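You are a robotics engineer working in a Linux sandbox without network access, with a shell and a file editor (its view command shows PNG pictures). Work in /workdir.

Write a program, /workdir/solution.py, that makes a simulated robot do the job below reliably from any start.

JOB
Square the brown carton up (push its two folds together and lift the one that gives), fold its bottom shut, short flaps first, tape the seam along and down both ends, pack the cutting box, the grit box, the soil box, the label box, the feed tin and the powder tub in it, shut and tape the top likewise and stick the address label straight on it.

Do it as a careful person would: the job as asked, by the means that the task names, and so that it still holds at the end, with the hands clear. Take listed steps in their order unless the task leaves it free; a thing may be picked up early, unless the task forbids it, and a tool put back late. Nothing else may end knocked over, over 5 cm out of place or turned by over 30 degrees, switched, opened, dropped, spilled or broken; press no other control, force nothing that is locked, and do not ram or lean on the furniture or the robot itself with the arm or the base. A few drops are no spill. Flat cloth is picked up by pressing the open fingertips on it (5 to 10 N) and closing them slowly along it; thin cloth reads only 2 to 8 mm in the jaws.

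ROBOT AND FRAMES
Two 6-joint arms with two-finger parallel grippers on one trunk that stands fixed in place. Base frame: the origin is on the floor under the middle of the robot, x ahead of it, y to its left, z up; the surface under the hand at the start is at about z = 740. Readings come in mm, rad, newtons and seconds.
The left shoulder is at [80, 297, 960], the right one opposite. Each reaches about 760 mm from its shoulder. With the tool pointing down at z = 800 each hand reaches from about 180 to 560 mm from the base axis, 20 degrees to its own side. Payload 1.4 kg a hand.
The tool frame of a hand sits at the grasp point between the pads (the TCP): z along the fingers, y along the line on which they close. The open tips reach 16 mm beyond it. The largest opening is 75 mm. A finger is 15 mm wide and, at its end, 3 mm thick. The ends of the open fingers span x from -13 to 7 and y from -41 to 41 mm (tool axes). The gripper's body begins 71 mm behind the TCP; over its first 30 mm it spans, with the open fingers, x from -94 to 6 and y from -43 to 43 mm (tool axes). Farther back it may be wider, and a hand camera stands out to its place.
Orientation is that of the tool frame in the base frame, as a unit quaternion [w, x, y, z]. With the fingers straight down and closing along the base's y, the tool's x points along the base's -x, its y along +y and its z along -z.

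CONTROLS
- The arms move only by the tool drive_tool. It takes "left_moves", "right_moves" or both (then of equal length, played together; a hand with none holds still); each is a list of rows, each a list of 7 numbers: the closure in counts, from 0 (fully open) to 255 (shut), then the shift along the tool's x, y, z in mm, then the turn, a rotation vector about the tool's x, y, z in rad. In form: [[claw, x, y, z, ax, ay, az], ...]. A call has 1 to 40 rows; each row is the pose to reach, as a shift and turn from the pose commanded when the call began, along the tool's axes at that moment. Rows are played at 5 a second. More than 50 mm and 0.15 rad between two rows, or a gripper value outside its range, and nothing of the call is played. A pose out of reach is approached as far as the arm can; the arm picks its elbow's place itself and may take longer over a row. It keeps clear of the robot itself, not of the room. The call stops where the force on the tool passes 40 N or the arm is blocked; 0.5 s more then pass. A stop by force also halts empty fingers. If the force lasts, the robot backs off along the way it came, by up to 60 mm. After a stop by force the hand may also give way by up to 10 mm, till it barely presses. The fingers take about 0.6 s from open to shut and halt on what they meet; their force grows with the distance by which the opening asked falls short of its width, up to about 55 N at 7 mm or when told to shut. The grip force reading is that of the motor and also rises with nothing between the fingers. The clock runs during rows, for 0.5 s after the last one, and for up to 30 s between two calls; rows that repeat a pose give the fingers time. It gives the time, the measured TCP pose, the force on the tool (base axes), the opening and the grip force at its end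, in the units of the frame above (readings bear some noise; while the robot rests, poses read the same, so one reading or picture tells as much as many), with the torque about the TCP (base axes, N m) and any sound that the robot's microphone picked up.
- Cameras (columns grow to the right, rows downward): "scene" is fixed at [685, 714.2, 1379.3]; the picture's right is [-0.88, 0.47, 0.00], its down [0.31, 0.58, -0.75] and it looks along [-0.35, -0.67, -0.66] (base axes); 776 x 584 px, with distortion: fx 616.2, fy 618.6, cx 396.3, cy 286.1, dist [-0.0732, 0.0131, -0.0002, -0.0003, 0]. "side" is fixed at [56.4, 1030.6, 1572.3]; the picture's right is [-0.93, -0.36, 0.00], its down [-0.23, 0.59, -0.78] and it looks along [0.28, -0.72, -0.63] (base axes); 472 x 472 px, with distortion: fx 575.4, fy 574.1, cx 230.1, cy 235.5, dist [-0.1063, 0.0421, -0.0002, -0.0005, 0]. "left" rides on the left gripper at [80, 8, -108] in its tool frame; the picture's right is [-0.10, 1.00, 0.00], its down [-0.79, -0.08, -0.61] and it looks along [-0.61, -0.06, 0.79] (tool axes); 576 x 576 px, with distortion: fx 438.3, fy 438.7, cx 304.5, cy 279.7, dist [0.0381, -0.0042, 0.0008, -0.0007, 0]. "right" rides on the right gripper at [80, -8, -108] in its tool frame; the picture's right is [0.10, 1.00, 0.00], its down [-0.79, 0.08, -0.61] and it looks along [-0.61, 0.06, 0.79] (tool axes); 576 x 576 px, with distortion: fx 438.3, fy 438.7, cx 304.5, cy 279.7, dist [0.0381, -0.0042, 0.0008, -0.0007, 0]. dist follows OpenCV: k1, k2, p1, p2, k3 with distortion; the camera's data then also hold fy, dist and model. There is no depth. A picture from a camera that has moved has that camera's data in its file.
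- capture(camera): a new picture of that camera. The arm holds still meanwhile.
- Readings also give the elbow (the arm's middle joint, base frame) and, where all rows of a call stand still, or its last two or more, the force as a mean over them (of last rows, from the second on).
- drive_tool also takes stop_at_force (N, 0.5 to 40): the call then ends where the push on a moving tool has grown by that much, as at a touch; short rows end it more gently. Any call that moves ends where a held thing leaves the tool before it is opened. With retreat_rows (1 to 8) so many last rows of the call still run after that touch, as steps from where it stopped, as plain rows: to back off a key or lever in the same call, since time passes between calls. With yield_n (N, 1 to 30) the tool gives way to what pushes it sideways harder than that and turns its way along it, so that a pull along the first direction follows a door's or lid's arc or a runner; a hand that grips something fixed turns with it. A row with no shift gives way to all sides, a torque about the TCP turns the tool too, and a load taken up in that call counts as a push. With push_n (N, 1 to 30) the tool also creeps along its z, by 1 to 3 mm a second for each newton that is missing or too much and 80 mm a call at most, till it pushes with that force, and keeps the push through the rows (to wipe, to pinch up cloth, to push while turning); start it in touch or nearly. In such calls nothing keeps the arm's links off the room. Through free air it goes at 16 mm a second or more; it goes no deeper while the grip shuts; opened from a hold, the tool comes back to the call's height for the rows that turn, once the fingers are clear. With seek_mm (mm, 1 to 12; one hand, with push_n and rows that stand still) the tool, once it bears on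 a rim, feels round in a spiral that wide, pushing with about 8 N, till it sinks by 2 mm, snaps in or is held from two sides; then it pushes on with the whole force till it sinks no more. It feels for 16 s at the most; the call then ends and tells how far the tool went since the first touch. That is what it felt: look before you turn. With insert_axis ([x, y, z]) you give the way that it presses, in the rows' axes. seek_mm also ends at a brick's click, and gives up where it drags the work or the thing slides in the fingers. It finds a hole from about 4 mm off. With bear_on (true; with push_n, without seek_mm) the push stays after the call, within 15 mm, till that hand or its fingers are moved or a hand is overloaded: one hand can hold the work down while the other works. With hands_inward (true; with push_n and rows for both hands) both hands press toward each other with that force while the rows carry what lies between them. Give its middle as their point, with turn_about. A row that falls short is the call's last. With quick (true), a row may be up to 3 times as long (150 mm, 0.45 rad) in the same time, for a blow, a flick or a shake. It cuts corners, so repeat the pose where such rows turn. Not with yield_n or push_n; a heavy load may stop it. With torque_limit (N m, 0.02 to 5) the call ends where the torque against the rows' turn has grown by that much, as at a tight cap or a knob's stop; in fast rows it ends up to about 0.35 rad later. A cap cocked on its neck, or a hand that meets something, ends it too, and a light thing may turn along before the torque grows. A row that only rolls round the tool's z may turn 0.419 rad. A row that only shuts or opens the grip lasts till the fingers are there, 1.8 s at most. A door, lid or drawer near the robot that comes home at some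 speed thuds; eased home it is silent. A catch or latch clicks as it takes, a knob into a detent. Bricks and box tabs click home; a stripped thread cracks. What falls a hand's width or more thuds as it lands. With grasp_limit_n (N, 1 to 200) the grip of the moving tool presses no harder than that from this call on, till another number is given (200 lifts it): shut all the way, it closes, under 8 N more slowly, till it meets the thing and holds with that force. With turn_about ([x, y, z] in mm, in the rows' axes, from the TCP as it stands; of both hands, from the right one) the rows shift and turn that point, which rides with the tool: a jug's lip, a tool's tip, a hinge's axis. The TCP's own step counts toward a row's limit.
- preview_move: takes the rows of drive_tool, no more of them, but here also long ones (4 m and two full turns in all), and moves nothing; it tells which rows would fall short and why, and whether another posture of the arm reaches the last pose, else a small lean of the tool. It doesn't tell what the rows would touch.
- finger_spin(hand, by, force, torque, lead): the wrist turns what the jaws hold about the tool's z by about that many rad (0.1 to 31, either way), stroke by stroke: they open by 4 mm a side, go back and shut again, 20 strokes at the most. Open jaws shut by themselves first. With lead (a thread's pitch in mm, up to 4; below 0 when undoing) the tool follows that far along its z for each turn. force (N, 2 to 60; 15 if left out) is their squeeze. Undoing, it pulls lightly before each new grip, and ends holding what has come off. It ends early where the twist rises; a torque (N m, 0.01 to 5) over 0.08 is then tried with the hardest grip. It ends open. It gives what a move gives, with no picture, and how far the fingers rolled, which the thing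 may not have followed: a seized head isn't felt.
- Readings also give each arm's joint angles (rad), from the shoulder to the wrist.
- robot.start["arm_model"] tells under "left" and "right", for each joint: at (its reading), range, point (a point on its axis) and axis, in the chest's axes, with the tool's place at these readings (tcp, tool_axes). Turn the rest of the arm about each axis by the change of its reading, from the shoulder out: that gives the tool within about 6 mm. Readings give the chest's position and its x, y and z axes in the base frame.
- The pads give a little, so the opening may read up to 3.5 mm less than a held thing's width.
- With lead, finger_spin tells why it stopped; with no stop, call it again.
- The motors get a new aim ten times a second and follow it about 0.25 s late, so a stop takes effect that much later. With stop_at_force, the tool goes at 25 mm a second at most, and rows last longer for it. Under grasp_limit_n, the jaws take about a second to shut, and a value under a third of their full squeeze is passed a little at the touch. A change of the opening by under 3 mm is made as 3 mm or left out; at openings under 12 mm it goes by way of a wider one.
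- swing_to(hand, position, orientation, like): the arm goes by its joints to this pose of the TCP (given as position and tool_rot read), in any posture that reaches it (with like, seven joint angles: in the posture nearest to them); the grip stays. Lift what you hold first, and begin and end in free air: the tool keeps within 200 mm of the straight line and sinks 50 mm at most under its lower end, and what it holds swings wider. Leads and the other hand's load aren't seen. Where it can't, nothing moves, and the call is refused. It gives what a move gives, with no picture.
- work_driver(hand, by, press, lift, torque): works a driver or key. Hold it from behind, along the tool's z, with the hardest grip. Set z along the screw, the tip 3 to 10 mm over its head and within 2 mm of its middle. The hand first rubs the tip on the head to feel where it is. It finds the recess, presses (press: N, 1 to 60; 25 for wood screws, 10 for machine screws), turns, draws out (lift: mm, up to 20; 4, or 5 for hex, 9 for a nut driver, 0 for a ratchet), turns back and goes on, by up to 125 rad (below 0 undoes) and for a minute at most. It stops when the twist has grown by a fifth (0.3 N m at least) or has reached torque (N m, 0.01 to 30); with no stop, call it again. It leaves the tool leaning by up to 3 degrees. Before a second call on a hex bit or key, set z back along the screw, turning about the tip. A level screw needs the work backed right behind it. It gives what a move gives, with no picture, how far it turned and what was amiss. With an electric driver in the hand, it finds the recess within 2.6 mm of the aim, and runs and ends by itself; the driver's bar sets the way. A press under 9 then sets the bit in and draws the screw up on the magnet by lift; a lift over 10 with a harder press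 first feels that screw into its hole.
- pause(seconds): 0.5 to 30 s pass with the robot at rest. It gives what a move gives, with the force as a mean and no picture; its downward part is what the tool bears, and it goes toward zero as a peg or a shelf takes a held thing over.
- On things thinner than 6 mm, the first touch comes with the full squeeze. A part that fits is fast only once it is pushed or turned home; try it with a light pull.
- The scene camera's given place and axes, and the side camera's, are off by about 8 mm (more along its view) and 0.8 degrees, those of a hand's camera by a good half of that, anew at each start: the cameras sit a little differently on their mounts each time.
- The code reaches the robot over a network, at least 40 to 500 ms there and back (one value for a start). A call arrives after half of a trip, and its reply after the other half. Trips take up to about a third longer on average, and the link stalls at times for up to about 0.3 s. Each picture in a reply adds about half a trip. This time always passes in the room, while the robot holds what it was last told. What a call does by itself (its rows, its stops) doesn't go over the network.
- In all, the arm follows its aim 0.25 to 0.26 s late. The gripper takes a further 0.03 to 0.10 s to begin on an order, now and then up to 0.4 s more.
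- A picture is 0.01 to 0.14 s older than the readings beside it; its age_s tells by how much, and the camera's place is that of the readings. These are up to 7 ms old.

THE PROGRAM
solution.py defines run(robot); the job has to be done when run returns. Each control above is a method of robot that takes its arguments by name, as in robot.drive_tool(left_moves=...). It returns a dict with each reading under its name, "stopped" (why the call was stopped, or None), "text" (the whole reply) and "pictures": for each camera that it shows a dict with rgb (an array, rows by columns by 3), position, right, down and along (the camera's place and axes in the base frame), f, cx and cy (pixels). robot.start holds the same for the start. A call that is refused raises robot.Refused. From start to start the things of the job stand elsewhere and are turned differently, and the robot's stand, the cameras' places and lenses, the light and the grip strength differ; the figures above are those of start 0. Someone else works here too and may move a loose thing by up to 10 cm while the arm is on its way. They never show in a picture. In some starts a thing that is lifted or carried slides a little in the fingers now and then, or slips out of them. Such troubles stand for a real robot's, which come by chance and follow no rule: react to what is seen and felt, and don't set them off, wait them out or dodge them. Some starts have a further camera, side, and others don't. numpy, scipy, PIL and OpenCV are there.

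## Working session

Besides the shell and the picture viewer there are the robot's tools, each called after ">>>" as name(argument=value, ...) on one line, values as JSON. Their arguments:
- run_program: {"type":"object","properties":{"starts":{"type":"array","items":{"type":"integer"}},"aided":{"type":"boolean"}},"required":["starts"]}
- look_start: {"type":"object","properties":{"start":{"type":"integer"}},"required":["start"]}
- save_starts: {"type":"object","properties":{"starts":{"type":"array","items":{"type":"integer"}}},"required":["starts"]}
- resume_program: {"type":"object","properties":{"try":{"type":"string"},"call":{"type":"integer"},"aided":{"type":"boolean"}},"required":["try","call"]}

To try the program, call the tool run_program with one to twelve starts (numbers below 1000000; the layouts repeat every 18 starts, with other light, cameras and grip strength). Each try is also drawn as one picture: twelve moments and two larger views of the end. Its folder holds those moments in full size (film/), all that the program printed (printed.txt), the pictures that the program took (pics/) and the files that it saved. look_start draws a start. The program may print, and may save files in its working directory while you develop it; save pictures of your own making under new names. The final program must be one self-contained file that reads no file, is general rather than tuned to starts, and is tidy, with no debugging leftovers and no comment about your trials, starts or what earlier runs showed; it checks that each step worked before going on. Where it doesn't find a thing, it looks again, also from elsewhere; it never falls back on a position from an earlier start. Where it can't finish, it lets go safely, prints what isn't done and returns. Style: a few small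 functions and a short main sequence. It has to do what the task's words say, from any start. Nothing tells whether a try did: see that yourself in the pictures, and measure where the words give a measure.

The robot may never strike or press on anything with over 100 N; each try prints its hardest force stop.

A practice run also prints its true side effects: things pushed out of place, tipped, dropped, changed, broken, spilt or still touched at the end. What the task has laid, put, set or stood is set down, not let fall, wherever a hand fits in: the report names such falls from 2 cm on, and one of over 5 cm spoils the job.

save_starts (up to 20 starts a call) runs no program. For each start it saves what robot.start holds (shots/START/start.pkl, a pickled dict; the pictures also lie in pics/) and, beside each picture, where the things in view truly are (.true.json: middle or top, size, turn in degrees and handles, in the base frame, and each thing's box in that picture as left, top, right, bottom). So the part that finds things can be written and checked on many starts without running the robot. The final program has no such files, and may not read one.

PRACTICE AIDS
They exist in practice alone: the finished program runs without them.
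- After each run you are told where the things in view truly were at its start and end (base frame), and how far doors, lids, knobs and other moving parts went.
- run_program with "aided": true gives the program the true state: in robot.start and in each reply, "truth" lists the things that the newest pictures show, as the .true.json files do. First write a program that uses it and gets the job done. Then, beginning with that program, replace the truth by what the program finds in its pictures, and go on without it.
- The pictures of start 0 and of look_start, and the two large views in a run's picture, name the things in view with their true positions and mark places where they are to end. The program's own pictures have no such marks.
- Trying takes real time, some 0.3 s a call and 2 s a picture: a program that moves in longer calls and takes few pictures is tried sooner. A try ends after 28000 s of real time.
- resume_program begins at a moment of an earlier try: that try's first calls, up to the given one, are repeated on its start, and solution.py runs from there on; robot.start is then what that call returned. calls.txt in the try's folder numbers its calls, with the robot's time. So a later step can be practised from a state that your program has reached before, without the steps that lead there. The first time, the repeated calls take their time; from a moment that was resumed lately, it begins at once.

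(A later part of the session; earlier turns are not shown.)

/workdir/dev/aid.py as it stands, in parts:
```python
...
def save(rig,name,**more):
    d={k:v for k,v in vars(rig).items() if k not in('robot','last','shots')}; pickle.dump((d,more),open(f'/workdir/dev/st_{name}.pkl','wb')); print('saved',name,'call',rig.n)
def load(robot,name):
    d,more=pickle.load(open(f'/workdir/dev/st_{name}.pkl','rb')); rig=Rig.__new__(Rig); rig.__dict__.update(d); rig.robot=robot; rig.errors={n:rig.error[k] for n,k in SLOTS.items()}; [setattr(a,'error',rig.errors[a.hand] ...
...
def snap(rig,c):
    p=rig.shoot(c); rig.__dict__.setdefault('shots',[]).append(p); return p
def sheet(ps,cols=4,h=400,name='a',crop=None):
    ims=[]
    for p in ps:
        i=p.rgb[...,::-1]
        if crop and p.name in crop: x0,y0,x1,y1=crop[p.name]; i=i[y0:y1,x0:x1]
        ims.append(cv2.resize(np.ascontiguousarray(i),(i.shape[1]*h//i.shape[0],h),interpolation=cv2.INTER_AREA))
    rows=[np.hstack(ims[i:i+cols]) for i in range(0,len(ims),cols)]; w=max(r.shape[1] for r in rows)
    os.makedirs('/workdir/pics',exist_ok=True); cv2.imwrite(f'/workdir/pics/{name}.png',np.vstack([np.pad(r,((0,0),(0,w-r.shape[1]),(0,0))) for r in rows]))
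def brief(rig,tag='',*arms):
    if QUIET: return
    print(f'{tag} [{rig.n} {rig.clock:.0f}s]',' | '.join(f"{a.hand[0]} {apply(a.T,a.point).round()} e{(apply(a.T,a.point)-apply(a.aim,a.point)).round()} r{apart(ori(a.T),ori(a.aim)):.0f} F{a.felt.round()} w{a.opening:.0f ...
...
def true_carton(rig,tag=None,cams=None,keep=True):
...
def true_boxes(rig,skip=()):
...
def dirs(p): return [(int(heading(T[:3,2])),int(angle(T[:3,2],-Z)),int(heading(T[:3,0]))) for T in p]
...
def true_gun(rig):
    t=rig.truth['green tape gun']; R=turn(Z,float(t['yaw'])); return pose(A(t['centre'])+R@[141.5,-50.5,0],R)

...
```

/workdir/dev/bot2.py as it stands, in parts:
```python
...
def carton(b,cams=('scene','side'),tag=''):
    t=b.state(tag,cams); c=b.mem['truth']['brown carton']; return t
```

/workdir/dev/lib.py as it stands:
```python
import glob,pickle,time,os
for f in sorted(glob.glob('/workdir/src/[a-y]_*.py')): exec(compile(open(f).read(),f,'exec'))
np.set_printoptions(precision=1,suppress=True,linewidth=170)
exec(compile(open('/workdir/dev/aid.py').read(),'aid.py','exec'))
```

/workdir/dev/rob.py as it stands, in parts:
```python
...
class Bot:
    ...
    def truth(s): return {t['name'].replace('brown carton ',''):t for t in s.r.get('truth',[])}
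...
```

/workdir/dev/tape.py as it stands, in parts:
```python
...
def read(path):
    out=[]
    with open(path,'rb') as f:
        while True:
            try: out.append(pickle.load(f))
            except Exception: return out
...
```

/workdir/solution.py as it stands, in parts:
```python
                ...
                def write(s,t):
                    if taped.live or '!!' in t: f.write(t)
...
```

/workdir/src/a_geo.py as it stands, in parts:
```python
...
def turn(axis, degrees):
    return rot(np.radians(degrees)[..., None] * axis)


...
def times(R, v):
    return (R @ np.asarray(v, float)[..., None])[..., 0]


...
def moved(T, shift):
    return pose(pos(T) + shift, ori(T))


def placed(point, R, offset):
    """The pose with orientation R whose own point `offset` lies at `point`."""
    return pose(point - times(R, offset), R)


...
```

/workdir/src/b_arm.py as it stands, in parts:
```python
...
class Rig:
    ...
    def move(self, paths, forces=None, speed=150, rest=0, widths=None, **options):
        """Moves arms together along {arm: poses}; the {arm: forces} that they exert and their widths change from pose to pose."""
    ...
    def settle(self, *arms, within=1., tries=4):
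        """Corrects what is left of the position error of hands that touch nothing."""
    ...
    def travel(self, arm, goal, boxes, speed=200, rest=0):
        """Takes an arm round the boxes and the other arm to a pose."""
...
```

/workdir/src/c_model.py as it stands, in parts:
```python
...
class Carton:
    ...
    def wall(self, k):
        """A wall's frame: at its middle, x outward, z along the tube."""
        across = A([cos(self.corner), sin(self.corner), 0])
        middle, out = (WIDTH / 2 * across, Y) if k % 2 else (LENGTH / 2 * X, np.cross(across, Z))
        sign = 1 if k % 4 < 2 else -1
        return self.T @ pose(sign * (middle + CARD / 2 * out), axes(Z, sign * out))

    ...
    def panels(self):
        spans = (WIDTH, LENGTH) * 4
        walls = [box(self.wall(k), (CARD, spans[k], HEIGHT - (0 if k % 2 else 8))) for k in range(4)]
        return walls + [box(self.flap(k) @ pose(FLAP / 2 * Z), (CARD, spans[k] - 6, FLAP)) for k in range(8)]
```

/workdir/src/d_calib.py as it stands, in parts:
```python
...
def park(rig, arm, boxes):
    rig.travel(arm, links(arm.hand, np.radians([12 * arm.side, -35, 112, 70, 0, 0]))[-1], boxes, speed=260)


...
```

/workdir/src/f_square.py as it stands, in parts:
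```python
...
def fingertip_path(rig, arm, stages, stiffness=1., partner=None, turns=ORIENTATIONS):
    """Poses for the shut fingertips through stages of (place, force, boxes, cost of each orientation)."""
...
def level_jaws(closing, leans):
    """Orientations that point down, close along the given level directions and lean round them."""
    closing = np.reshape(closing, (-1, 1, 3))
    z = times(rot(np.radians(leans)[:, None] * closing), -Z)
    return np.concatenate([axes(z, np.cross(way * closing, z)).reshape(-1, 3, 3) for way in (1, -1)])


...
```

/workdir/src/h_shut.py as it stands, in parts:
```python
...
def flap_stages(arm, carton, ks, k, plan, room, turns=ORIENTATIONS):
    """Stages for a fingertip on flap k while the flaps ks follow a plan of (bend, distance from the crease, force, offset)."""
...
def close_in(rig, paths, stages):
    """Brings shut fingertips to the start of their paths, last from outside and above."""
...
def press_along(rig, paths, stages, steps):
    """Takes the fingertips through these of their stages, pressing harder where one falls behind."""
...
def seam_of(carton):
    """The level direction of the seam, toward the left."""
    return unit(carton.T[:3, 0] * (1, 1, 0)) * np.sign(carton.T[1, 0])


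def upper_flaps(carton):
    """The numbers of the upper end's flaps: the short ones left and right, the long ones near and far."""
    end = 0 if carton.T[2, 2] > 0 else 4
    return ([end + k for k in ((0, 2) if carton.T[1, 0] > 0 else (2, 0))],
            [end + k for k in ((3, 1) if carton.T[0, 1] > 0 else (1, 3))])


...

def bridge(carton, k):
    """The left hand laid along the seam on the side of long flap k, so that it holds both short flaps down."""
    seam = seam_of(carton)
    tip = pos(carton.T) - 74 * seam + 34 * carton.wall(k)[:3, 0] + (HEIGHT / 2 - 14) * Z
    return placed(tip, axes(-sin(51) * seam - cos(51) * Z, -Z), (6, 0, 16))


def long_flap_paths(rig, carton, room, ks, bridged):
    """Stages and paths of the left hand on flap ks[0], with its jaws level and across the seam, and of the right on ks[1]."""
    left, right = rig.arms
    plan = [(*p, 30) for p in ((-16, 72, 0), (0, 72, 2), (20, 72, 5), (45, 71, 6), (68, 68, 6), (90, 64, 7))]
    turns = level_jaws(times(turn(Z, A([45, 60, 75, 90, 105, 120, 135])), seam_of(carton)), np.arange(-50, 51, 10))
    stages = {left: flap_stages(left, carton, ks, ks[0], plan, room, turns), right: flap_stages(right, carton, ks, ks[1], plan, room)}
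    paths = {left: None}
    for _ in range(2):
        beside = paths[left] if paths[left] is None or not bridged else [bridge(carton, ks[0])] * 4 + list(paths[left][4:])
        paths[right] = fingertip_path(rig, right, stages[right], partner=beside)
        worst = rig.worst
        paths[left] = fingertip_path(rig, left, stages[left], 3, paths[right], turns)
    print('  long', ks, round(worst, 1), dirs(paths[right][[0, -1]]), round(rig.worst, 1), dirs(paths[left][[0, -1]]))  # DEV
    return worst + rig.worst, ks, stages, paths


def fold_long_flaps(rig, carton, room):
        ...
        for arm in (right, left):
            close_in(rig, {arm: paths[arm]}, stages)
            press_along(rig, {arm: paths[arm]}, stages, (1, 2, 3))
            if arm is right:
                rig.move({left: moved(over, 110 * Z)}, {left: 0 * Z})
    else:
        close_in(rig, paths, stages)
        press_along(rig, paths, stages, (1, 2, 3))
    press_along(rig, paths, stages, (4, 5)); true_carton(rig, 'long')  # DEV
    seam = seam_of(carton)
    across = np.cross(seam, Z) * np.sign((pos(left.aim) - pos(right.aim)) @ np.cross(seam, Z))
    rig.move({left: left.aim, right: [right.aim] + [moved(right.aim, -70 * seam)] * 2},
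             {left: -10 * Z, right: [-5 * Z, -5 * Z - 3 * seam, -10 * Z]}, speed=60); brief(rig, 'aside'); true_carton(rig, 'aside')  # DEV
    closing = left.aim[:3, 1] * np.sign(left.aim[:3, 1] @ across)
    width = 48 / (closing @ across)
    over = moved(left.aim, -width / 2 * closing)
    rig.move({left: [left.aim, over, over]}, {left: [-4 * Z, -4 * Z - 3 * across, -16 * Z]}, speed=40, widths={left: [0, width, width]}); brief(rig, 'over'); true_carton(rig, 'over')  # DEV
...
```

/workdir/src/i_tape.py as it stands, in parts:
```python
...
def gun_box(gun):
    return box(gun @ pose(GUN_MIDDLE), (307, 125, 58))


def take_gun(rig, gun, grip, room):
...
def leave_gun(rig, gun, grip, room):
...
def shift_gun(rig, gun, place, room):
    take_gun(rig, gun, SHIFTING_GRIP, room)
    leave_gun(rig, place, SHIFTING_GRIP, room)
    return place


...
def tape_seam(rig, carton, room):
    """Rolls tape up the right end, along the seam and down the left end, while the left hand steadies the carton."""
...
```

>>> resume_program(try="079_start0", call=353, aided=true)

```text
start 0: the program ran to its end; ended at 586 s after 65 calls; force stops 0; side effects: pk carton back top is still touched; pk carton front top is still touched; picture: runs/082_start0/film.png
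truly, at the start (base frame, mm): brown carton middle [429.0, 21.0, 742.0], turned -90.0 degrees; cutting box middle [272.0, 385.0, 760.0], turned 95.0 degrees; brown carton inside top [384.0, 21.0, 828.0], turned -90.0 degrees; grit box middle [316.0, 240.0, 759.0], turned 174.0 degrees; soil box middle [412.0, 363.0, 760.0], turned -18.0 degrees; label box middle [443.0, 209.0, 752.0], turned 26.0 degrees; feed tin middle [526.0, 367.0, 759.0], turned 14.0 degrees; powder tub middle [561.0, 184.0, 760.0], turned 93.0 degrees; address label middle [611.0, -191.0, 815.0], turned -98.0 degrees; brown carton front bottom flap middle [335.0, 22.0, 742.0], turned to 0.0 degrees (shut 90.0, open 0.0); brown carton left bottom flap middle [339.0, 57.0, 749.0], turned to 0.0 degrees (shut 90.0, open 0.0); brown carton back bottom flap middle [334.0, -148.0, 752.0], turned to 0.0 degrees (shut 90.0, open 0.0); brown carton left wall middle [429.0, 56.0, 749.0], turned to 2.0 degrees (shut 90.0, open 0.0); brown carton back wall middle [428.0, -149.0, 752.0], turned to 178.0 degrees (shut 90.0, open 0.0); brown carton left top flap middle [519.0, 56.0, 749.0], turned to 0.0 degrees (shut 90.0, open 0.0); brown carton front top flap middle [523.0, 21.0, 742.0], turned to 0.0 degrees (shut 90.0, open 0.0)
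truly, at the end (base frame, mm): brown carton middle [457.0, 9.0, 792.0], turned -42.0 degrees; address label middle [611.0, -191.0, 815.0], turned -98.0 degrees; brown carton left top flap middle [340.0, -3.0, 839.0], turned to 90.0 degrees (shut 90.0, open 0.0); brown carton back top flap middle [369.0, -87.0, 843.0], turned to 90.3 degrees (shut 90.0, open 0.0); brown carton front top flap middle [428.0, -23.0, 843.0], turned to 90.3 degrees (shut 90.0, open 0.0); brown carton right top flap middle [457.0, -108.0, 839.0], turned to 90.0 degrees (shut 90.0, open 0.0); brown carton left wall middle [308.0, 26.0, 792.0], turned to 90.2 degrees (shut 90.0, open 0.0); brown carton back wall middle [340.0, -119.0, 792.0], turned to 89.8 degrees (shut 90.0, open 0.0); brown carton right wall middle [488.0, -137.0, 792.0], turned to 90.2 degrees (shut 90.0, open 0.0); label feeder middle [637.0, -194.0, 777.0], turned -98.0 degrees; green tape gun middle [393.0, -445.0, 769.0], turned 38.0 degrees; leaflet middle [712.0, 126.0, 873.0], turned -89.0 degrees
truly, parts that move: brown carton front bottom flap turns from 90 (shut) to 0 (open) degrees: 0 at the start, 0 to 0 on the way, 0 at the end; brown carton left bottom flap turns from 90 (shut) to 0 (open) degrees: 0 at the start, 0 to 0 on the way, 0 at the end; brown carton back bottom flap turns from 90 (shut) to 0 (open) degrees: 0 at the start, 0 to 0 on the way, 0 at the end; brown carton left wall turns from 90 (shut) to 0 (open) degrees: 2 at the start, 2 to 90.2 on the way, 90.2 at the end; brown carton back wall turns from 90 (shut) to 0 (open) degrees: 178 at the start, 89.8 to 178 on the way, 89.8 at the end; brown carton left top flap turns from 90 (shut) to 0 (open) degrees: 0 at the start, -1.5 to 126.1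 on the way, 90 at the end; brown carton front top flap turns from 90 (shut) to 0 (open) degrees: 0 at the start, 0 to 90.3 on the way, 90.3 at the end; brown carton back top flap turns from 90 (shut) to 0 (open) degrees: 0.4 at the start, 0.4 to 90.3 on the way, 90.3 at the end
```

```bash
cd /workdir; cat dev/log*.txt
```

```text
tape 102948_6850 replays 0
start [355 510s] at [398. -58. 792.] x [ 75. -66.   0.] z [   0.    0. -100.] corner 90 [90. 90. 90. 90. -2.  0. -2.  1.]
  short 2.2 [(-86, 72, 167), (137, 8, 151)]
  short 7.6 [(87, 53, -115), (112, 37, -126)]
  short 4.1 [(-9, 61, 84), (52, 13, 135)]
  short 4.9 [(87, 53, -115), (112, 37, -88)]
at flaps [360 522s] l [292.  42. 905.] e[ 0.  0. -0.] r0 F[-1.  3.  1.] w0 | r [ 505. -155.  902.] e[-0.  0. -1.] r0 F[ 3. -1. -0.] w0
    1 [1. 5. 0. 1.] [398. -58.] [('l', [3, -1, 70], 6, 2), ('r', [7, -5, 63], 4, 2)]
    2 [16. 17.  0.  1.] [398. -58.] [('l', [3, -5, 64], 5, 4), ('r', [5, -2, 65], 13, 4)]
    3 [42. 48.  0.  1.] [398. -58.] [('l', [4, -7, 59], 6, 4), ('r', [8, -2, 63], 12, 4)]
    4 [74. 76.  0.  1.] [398. -58.] [('l', [5, -4, 57], 3, 5), ('r', [8, -2, 61], 11, 5)]
    5 [101. 103.   0.   1.] [398. -58.] [('l', [6, -4, 56], 11, 5), ('r', [9, 3, 61], 7, 5)]
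    6 [118. 115.   0.   1.] [398. -58.] [('l', [9, -4, 54], 10, 4), ('r', [8, 1, 61], 7, 4)]
    7 [126. 121.   0.   1.] [398. -58.] [('l', [10, -2, 53], 6, 3), ('r', [7, 0, 60], 4, 3)]
short held [375 537s] l [344.  -8. 816.] e[-4.  4.  4.] r1 F[ 5. -4.  5.] w0 | r [ 449. -102.  814.] e[-3.  0. -2.] r1 F[-6.  1.  2.] w0
short held [377 537s] at [398. -58. 792.] x [ 75. -66.   0.] z [   0.   -0. -100.] corner 90 [ 90.  90.  90.  90. 121.   0. 126.   1.]
rest [381 542s] at [398. -58. 792.] x [ 75. -66.   0.] z [   0.   -0. -100.] corner 90 [90. 90. 90. 90. 72.  0. 74.  1.]
saved topshort call 381
  long [5, 7] 91.7 [(-32, 16, -42), (137, 8, -64)] 61.2 [(-11, 49, -11), (3, 30, 3)]
  long [7, 5] 1.9 [(70, 76, 168), (112, 37, -142)] 5.9 [(-71, 49, 108), (-71, 49, 108)]
bridge [386 552s] l [475. -98. 833.] e[ -5. -14.  -1.] r3 F[3. 0. 6.] w0 | r [ 440. -111.  920.] e[ -5. -19. -18.] r6 F[-2. -3. -4.] w0
bridge [388 552s] at [398. -58. 792.] x [ 75. -66.   0.] z [  -0.   -0. -100.] corner 90 [ 90.  90.  90.  90. 107.   0. 104.   1.]
    1 [104. 107.   0.   1.] [398. -58.] [('r', [1, -31, 69], 5, 2)]
    2 [104. 109.  17.   1.] [398. -55.] [('r', [1, -31, 70], 3, 5)]
    3 [104. 109.  44.   1.] [398. -55.] [('r', [3, -32, 68], 3, 6)]
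    1 [87. 87. 45.  4.] [398. -55.] [('l', [6, 35, 62], 5, 2)]
    2 [87. 87. 45. 18.] [398. -55.] [('l', [4, 35, 62], 9, 5)]
    3 [87. 87. 45. 49.] [398. -55.] [('l', [6, 34, 60], 18, 6)]
    4 [89. 89. 70. 78.] [398. -55.] [('l', [8, 34, 58], 18, 6), ('r', [6, -31, 65], 5, 6)]
    5 [90. 90. 90. 90.] [398. -55.] [('l', [8, 22, 66], 3, 7), ('r', [8, -32, 64], 5, 7)]
long [411 575s] at [398. -55. 792.] x [ 74. -67.  -0.] z [  -0.   -0. -100.] corner 90 [90. 90. 90. 90. 90. 90. 90. 90.]
aside [412 578s] l [395. -25. 850.] e[3. 0. 0.] r1 F[-1. -1. 11.] w0 | r [406. -92. 849.] e[-10.   3.   1.] r3 F[-2.  2. 10.] w0
aside [414 578s] at [398. -55. 792.] x [ 74. -67.  -0.] z [  -0.    0. -100.] corner 90 [90. 90. 90. 90. 90. 90. 90. 90.]
over [415 583s] l [357. -40. 850.] e[-9. -5. -0.] r2 F[-1. -0. 16.] w56 | r [406. -92. 849.] e[-10.   3.   1.] r3 F[-2.  3. 10.] w0
over [417 583s] at [398. -55. 792.] x [ 74. -67.  -0.] z [  -0.   -0. -100.] corner 90 [90. 90. 90. 90. 90. 90. 90. 90.]
saved toplong call 418
```

```bash
cd /workdir; python - <<'E'
s=open('src/h_shut.py').read()
a=s.index("def long_flap_paths"); b=s.index("    press_along(rig, paths, stages, (4, 5))")
s=s[:a]+'''def long_flap_paths(rig, carton, room, bridged):
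    """Stages and paths of the right hand on the near flap and of the left, with its jaws level and across the seam, on the far one."""
    (left, right), ks = rig.arms, upper_flaps(carton)[1]
    plan = [(*p, 30) for p in ((-16, 72, 0), (0, 72, 2), (20, 72, 5), (45, 71, 6), (68, 68, 6), (90, 64, 7))]
    turns = level_jaws(times(turn(Z, A([45, 60, 75, 90, 105, 120, 135])), seam_of(carton)), np.arange(-50, 51, 10))
    stages = {left: flap_stages(left, carton, ks, ks[1], plan, room, turns), right: flap_stages(right, carton, ks, ks[0], plan, room)}
    paths = {left: fingertip_path(rig, left, stages[left], 3, None, turns)}
    beside = [bridge(carton)] * 4 + list(paths[left][4:]) if bridged else paths[left]
    paths[right] = fingertip_path(rig, right, stages[right], partner=beside); print('  long', round(rig.worst, 1), dirs(paths[right][[0, -1]]))  # DEV
    paths[left] = fingertip_path(rig, left, stages[left], 3, paths[right], turns); print('  long', round(rig.worst, 1), dirs(paths[left][[0, -1]]))  # DEV
    return stages, paths


def fold_long_flaps(rig, carton, room):
    """Both hands fold the long flaps; then the left spreads its fingers over the seam and holds them alone."""
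    left, right = rig.arms
    bridged = carton.flaps[upper_flaps(carton)[0]].min() < 90
    left.width = right.width = 0
    stages, paths = long_flap_paths(rig, carton, room, bridged)
    if bridged:
        over = bridge(carton)
        close_in(rig, {right: paths[right]}, stages)
        rig.travel(left, moved(over, 70 * Z), room + carton.panels())
        rig.settle(left, within=2, tries=2)
        rig.move({left: over}, {left: -3 * Z}, speed=50); brief(rig, 'bridge'); true_carton(rig, 'bridge')  # DEV
        press_along(rig, {right: paths[right]}, stages, (1, 2, 3))
        rig.move({left: moved(over, 110 * Z)}, {left: 0 * Z})
        close_in(rig, {left: paths[left]}, stages)
        press_along(rig, {left: paths[left]}, stages, (1, 2, 3))
    else:
        close_in(rig, paths, stages)
        press_along(rig, paths, stages, (1, 2, 3))
'''+s[b:]
s=s.replace('''def bridge(carton, k):
    """The left hand laid along the seam on the side of long flap k, so that it holds both short flaps down."""''','''def bridge(carton):
    """The left hand laid along the far side of the seam, so that it holds both short flaps down."""''').replace("34 * carton.wall(k)[:3, 0]","34 * np.cross(seam, Z)")
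open('src/h_shut.py','w').write(s)
E
cat > dev/exp.py <<'E'
from lib import *
REPLAY=False
def run(robot):
    rig,m=load(robot,'toplong'); rig.shots=[]; rig.hush=True; c=m.c; room=true_boxes(rig,tuple(GOODS)+('green tape gun',))
    c.T=true_carton(rig,'start',keep=False).T; gun=true_gun(rig)
    take_gun(rig,gun,TAPING_GRIP,room+c.panels())
    tape_seam(rig,c,room); c=true_carton(rig,'taped',keep=False)
    park(rig,rig.left,room+c.panels())
    leave_gun(rig,gun,TAPING_GRIP,room+c.panels()); rig.shots=[]; c=true_carton(rig,'end'); gun=true_gun(rig)
    shift_gun(rig,gun,m.home,room+c.panels()); park(rig,rig.right,room+c.panels()); true_carton(rig,'end',keep=False); print(true_gun(rig)-m.home)
    save(rig,'tolabel',c=c,room=room+[gun_box(m.home)])
    lab=rig.truth['address label']; print(lab, rig.truth['label feeder'])
    for d,lean in ((150,20),(110,60)):
        rig.travel(rig.right,placed(A(lab['centre'])+(-50,0,20),turn(Y,-lean)@DOWN,(0,0,d-60)),room+c.panels()); snap(rig,'right')
    sheet(rig.shots[:2]+rig.shots[-2:],cols=4,h=400,crop={'scene':(100,60,560,360),'side':(100,60,400,360)})
E
rm -f dev/log* pics/a.png
```

```text
(no output)
```

>>> resume_program(try="082_start0", call=418, aided=true)

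```text
start 0: the program ran to its end; ended at 696 s after 85 calls; force stops 0; side effects: none; picture: runs/083_start0/film.png
truly, at the start (base frame, mm): brown carton middle [429.0, 21.0, 742.0], turned -90.0 degrees; cutting box middle [272.0, 385.0, 760.0], turned 95.0 degrees; brown carton inside top [384.0, 21.0, 828.0], turned -90.0 degrees; grit box middle [316.0, 240.0, 759.0], turned 174.0 degrees; soil box middle [412.0, 363.0, 760.0], turned -18.0 degrees; label box middle [443.0, 209.0, 752.0], turned 26.0 degrees; feed tin middle [526.0, 367.0, 759.0], turned 14.0 degrees; powder tub middle [561.0, 184.0, 760.0], turned 93.0 degrees; address label middle [611.0, -191.0, 815.0], turned -98.0 degrees; brown carton front bottom flap middle [335.0, 22.0, 742.0], turned to 0.0 degrees (shut 90.0, open 0.0); brown carton left bottom flap middle [339.0, 57.0, 749.0], turned to 0.0 degrees (shut 90.0, open 0.0); brown carton back bottom flap middle [334.0, -148.0, 752.0], turned to 0.0 degrees (shut 90.0, open 0.0); brown carton left wall middle [429.0, 56.0, 749.0], turned to 2.0 degrees (shut 90.0, open 0.0); brown carton back wall middle [428.0, -149.0, 752.0], turned to 178.0 degrees (shut 90.0, open 0.0); brown carton left top flap middle [519.0, 56.0, 749.0], turned to 0.0 degrees (shut 90.0, open 0.0); brown carton front top flap middle [523.0, 21.0, 742.0], turned to 0.0 degrees (shut 90.0, open 0.0)
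truly, at the end (base frame, mm): brown carton middle [457.0, 9.0, 792.0], turned -42.0 degrees; address label middle [611.0, -191.0, 815.0], turned -98.0 degrees; brown carton right wall middle [489.0, -137.0, 792.0], turned to 90.2 degrees (shut 90.0, open 0.0); brown carton right top flap middle [457.0, -108.0, 839.0], turned to 90.0 degrees (shut 90.0, open 0.0); label feeder middle [637.0, -194.0, 777.0], turned -98.0 degrees; brown carton back top flap middle [369.0, -87.0, 843.0], turned to 90.2 degrees (shut 90.0, open 0.0); brown carton front top flap middle [428.0, -23.0, 843.0], turned to 90.3 degrees (shut 90.0, open 0.0); brown carton back wall middle [340.0, -119.0, 792.0], turned to 89.8 degrees (shut 90.0, open 0.0); brown carton left top flap middle [340.0, -3.0, 839.0], turned to 90.0 degrees (shut 90.0, open 0.0); green tape gun middle [392.0, -447.0, 769.0], turned 18.0 degrees; brown carton left wall middle [308.0, 27.0, 792.0], turned to 90.2 degrees (shut 90.0, open 0.0); leaflet middle [712.0, 126.0, 873.0], turned -89.0 degrees
truly, parts that move: brown carton front bottom flap turns from 90 (shut) to 0 (open) degrees: 0 at the start, 0 to 0 on the way, 0 at the end; brown carton left bottom flap turns from 90 (shut) to 0 (open) degrees: 0 at the start, 0 to 0 on the way, 0 at the end; brown carton back bottom flap turns from 90 (shut) to 0 (open) degrees: 0 at the start, 0 to 0 on the way, 0 at the end; brown carton left wall turns from 90 (shut) to 0 (open) degrees: 2 at the start, 2 to 90.2 on the way, 90.2 at the end; brown carton back wall turns from 90 (shut) to 0 (open) degrees: 178 at the start, 89.8 to 178 on the way, 89.8 at the end; brown carton left top flap turns from 90 (shut) to 0 (open) degrees: 0 at the start, -1.5 to 126.1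 on the way, 90 at the end; brown carton front top flap turns from 90 (shut) to 0 (open) degrees: 0 at the start, 0 to 90.3 on the way, 90.3 at the end; brown carton back top flap turns from 90 (shut) to 0 (open) degrees: 0.4 at the start, 0.4 to 90.3 on the way, 90.2 at the end
```

```bash
cd /workdir; cat dev/log*.txt
```

```text
tape 103237_0 replays 0
start [420 586s] at [398. -55. 792.] x [ 74. -67.  -0.] z [  -0.   -0. -100.] corner 90 [90. 90. 90. 90. 90. 90. 90. 90.]
gun gripped [424 596s] r [ 367. -487.  766.] e[-1. -0. -1.] r0 F[-1.  0.  1.] w22
gun lifted [425 597s] r [ 368. -487.  792.] e[ 0. -1.  0.] r0 F[ 0. -1. -6.] w22
(-137.5, -57, 84, 0, 0)     roller s-139 lat-0 z8 slope 84 (true 84) off [-7. -2. -3.] carton [398. -55. 792.] [90. 90.]
(-135.5, -57, 84, 6.0, 0) rip    roller s-135 lat-0 z9 slope 84 (true 84) off [-7. -3. -4.] carton [398. -55. 792.] [90. 90.]
(-135.5, -24, 84, 6.0, 0) rip    roller s-135 lat-1 z40 slope 84 (true 83) off [-8. -2. -4.] carton [398. -55. 792.] [90. 90.]
(-139.5, -24, 82, 0, 0)     roller s-144 lat3 z44 slope 81 (true 81) off [-7. -2. -4.] carton [398. -55. 792.] [90. 90.]
(-138.5, 5, 80, 0, 0)     roller s-141 lat1 z71 slope 80 (true 79) off [-7. -2. -5.] carton [398. -55. 792.] [90. 90.]
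(-113.5, 4, 78, 0, 0)     roller s-115 lat3 z70 slope 78 (true 77) off [-7. -2. -4.] carton [398. -55. 792.] [90. 90.]
(-113.5, 0, 78, 0, 6.0) rip    roller s-116 lat3 z69 slope 77 (true 77) off [-7. -3. -4.] carton [398. -55. 792.] [90. 90.]
(-40, 0, 65, 0, 6.0) rip    roller s-50 lat3 z70 slope 63 (true 63) off [-5. -3. -6.] carton [398. -55. 792.] [90. 90.]
  steady 48 1.6616473226381858 [(-109, 38, 172)]
steady [449 628s] l [393.  12. 847.] e[-0. -0. -0.] r0 F[-2. -0. 19.] w0 | r [437. -86. 862.] e[ 9. -4.  6.] r2 F[3. 1. 2.] w22
(30, 0, 58, 0, 6.0) rip    roller s21 lat1 z71 slope 57 (true 56) off [-5. -3. -8.] carton [398. -55. 792.] [90. 90.]
(80, 0, 48, 0, 6.0) rip, rip    roller s69 lat-1 z71 slope 46 (true 45) off [ -4.  -3. -10.] carton [398. -55. 792.] [90. 90.]
(113.5, 0, 48, 0, 6.0) rip    roller s102 lat-3 z72 slope 46 (true 45) off [ -3.  -2. -10.] carton [398. -55. 792.] [90. 90.]
saved edge call 456
(113.5, 4, 48, 0, 0)     roller s111 lat1 z74 slope 48 (true 46) off [ -4.  -2. -10.] carton [398. -55. 792.] [90. 90.]
(140.5, 5, 48, 0, 0)     roller s142 lat3 z73 slope 49 (true 47) off [ -4.  -1. -11.] carton [398. -55. 792.] [90. 90.]
(140.5, -26, 48, 0, 0)     roller s144 lat3 z43 slope 48 (true 47) off [ -3.  -1. -10.] carton [398. -55. 792.] [90. 90.]
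(135.5, -26, 48, -6.0, 0) rip    roller s136 lat3 z44 slope 48 (true 48) off [ -6.  -2. -11.] carton [398. -55. 792.] [90. 90.]
(135.5, -57, 48, -6.0, 0) rip    roller s137 lat6 z19 slope 49 (true 49) off [ -5.  -2. -11.] carton [399. -55. 792.] [90. 90.]
(147.5, -57, 48, 0, 0)     roller s152 lat5 z11 slope 49 (true 48) off [ -3.  -1. -12.] carton [399. -55. 792.] [90. 90.]
(155.5, -40, 60, 0, 0)     roller s160 lat5 z29 slope 60 (true 60) off [ -6.   0. -12.] carton [399. -55. 792.] [90. 90.]
(155.5, 60, 65, 0, 0) snap    roller s160 lat4 z128 slope 66 (true 65) off [-10.   2. -11.] carton [399. -55. 792.] [90. 90.]
taped [476 650s] at [399. -55. 792.] x [ 74. -67.  -0.] z [   0.    0. -100.] corner 90 [90. 90. 90. 90. 90. 90. 90. 90.]
gun down [481 666s] r [ 365. -487.  767.] e[-3.  0.  1.] r0 F[-0.  0.  3.] w22
end [485 669s] at [398. -55. 792.] x [ 74. -67.  -0.] z [  -0.   -0. -100.] corner 90 [90. 90. 90. 90. 90. 90. 90. 90.]
gun gripped [490 681s] r [ 352. -495.  766.] e[-0. -1. -1.] r0 F[-0. -0.  4.] w22
gun lifted [491 682s] r [ 354. -496.  793.] e[ 2. -2.  1.] r1 F[ 0. -0. -5.] w22
gun down [494 686s] r [ 337. -485.  766.] e[-3. -2.  0.] r1 F[0. 0. 1.] w22
end [499 690s] at [399. -55. 792.] x [ 74. -67.  -0.] z [   0.    0. -100.] corner 90 [90. 90. 90. 90. 90. 90. 90. 90.]
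[[ 0.   0.   0.  -3.1]
 [-0.   0.   0.  -3.6]
 [ 0.   0.   0.   0. ]
 [ 0.   0.   0.   0. ]]
saved tolabel call 499
{'name': 'address label', 'centre': [611.0, -191.0, 815.0], 'size': [76.0, 114.0, 0.0], 'yaw': -98.0, 'tilt': 0, 'foot_top_z': [814.0, 816.0], 'n': 499} {'name': 'label feeder', 'centre': [637.0, -194.0, 777.0], 'size': [120.0, 118.0, 75.0], 'yaw': -98.0, 'tilt': 0, 'foot_top_z': [740.0, 815.0], 'n': 485}
```

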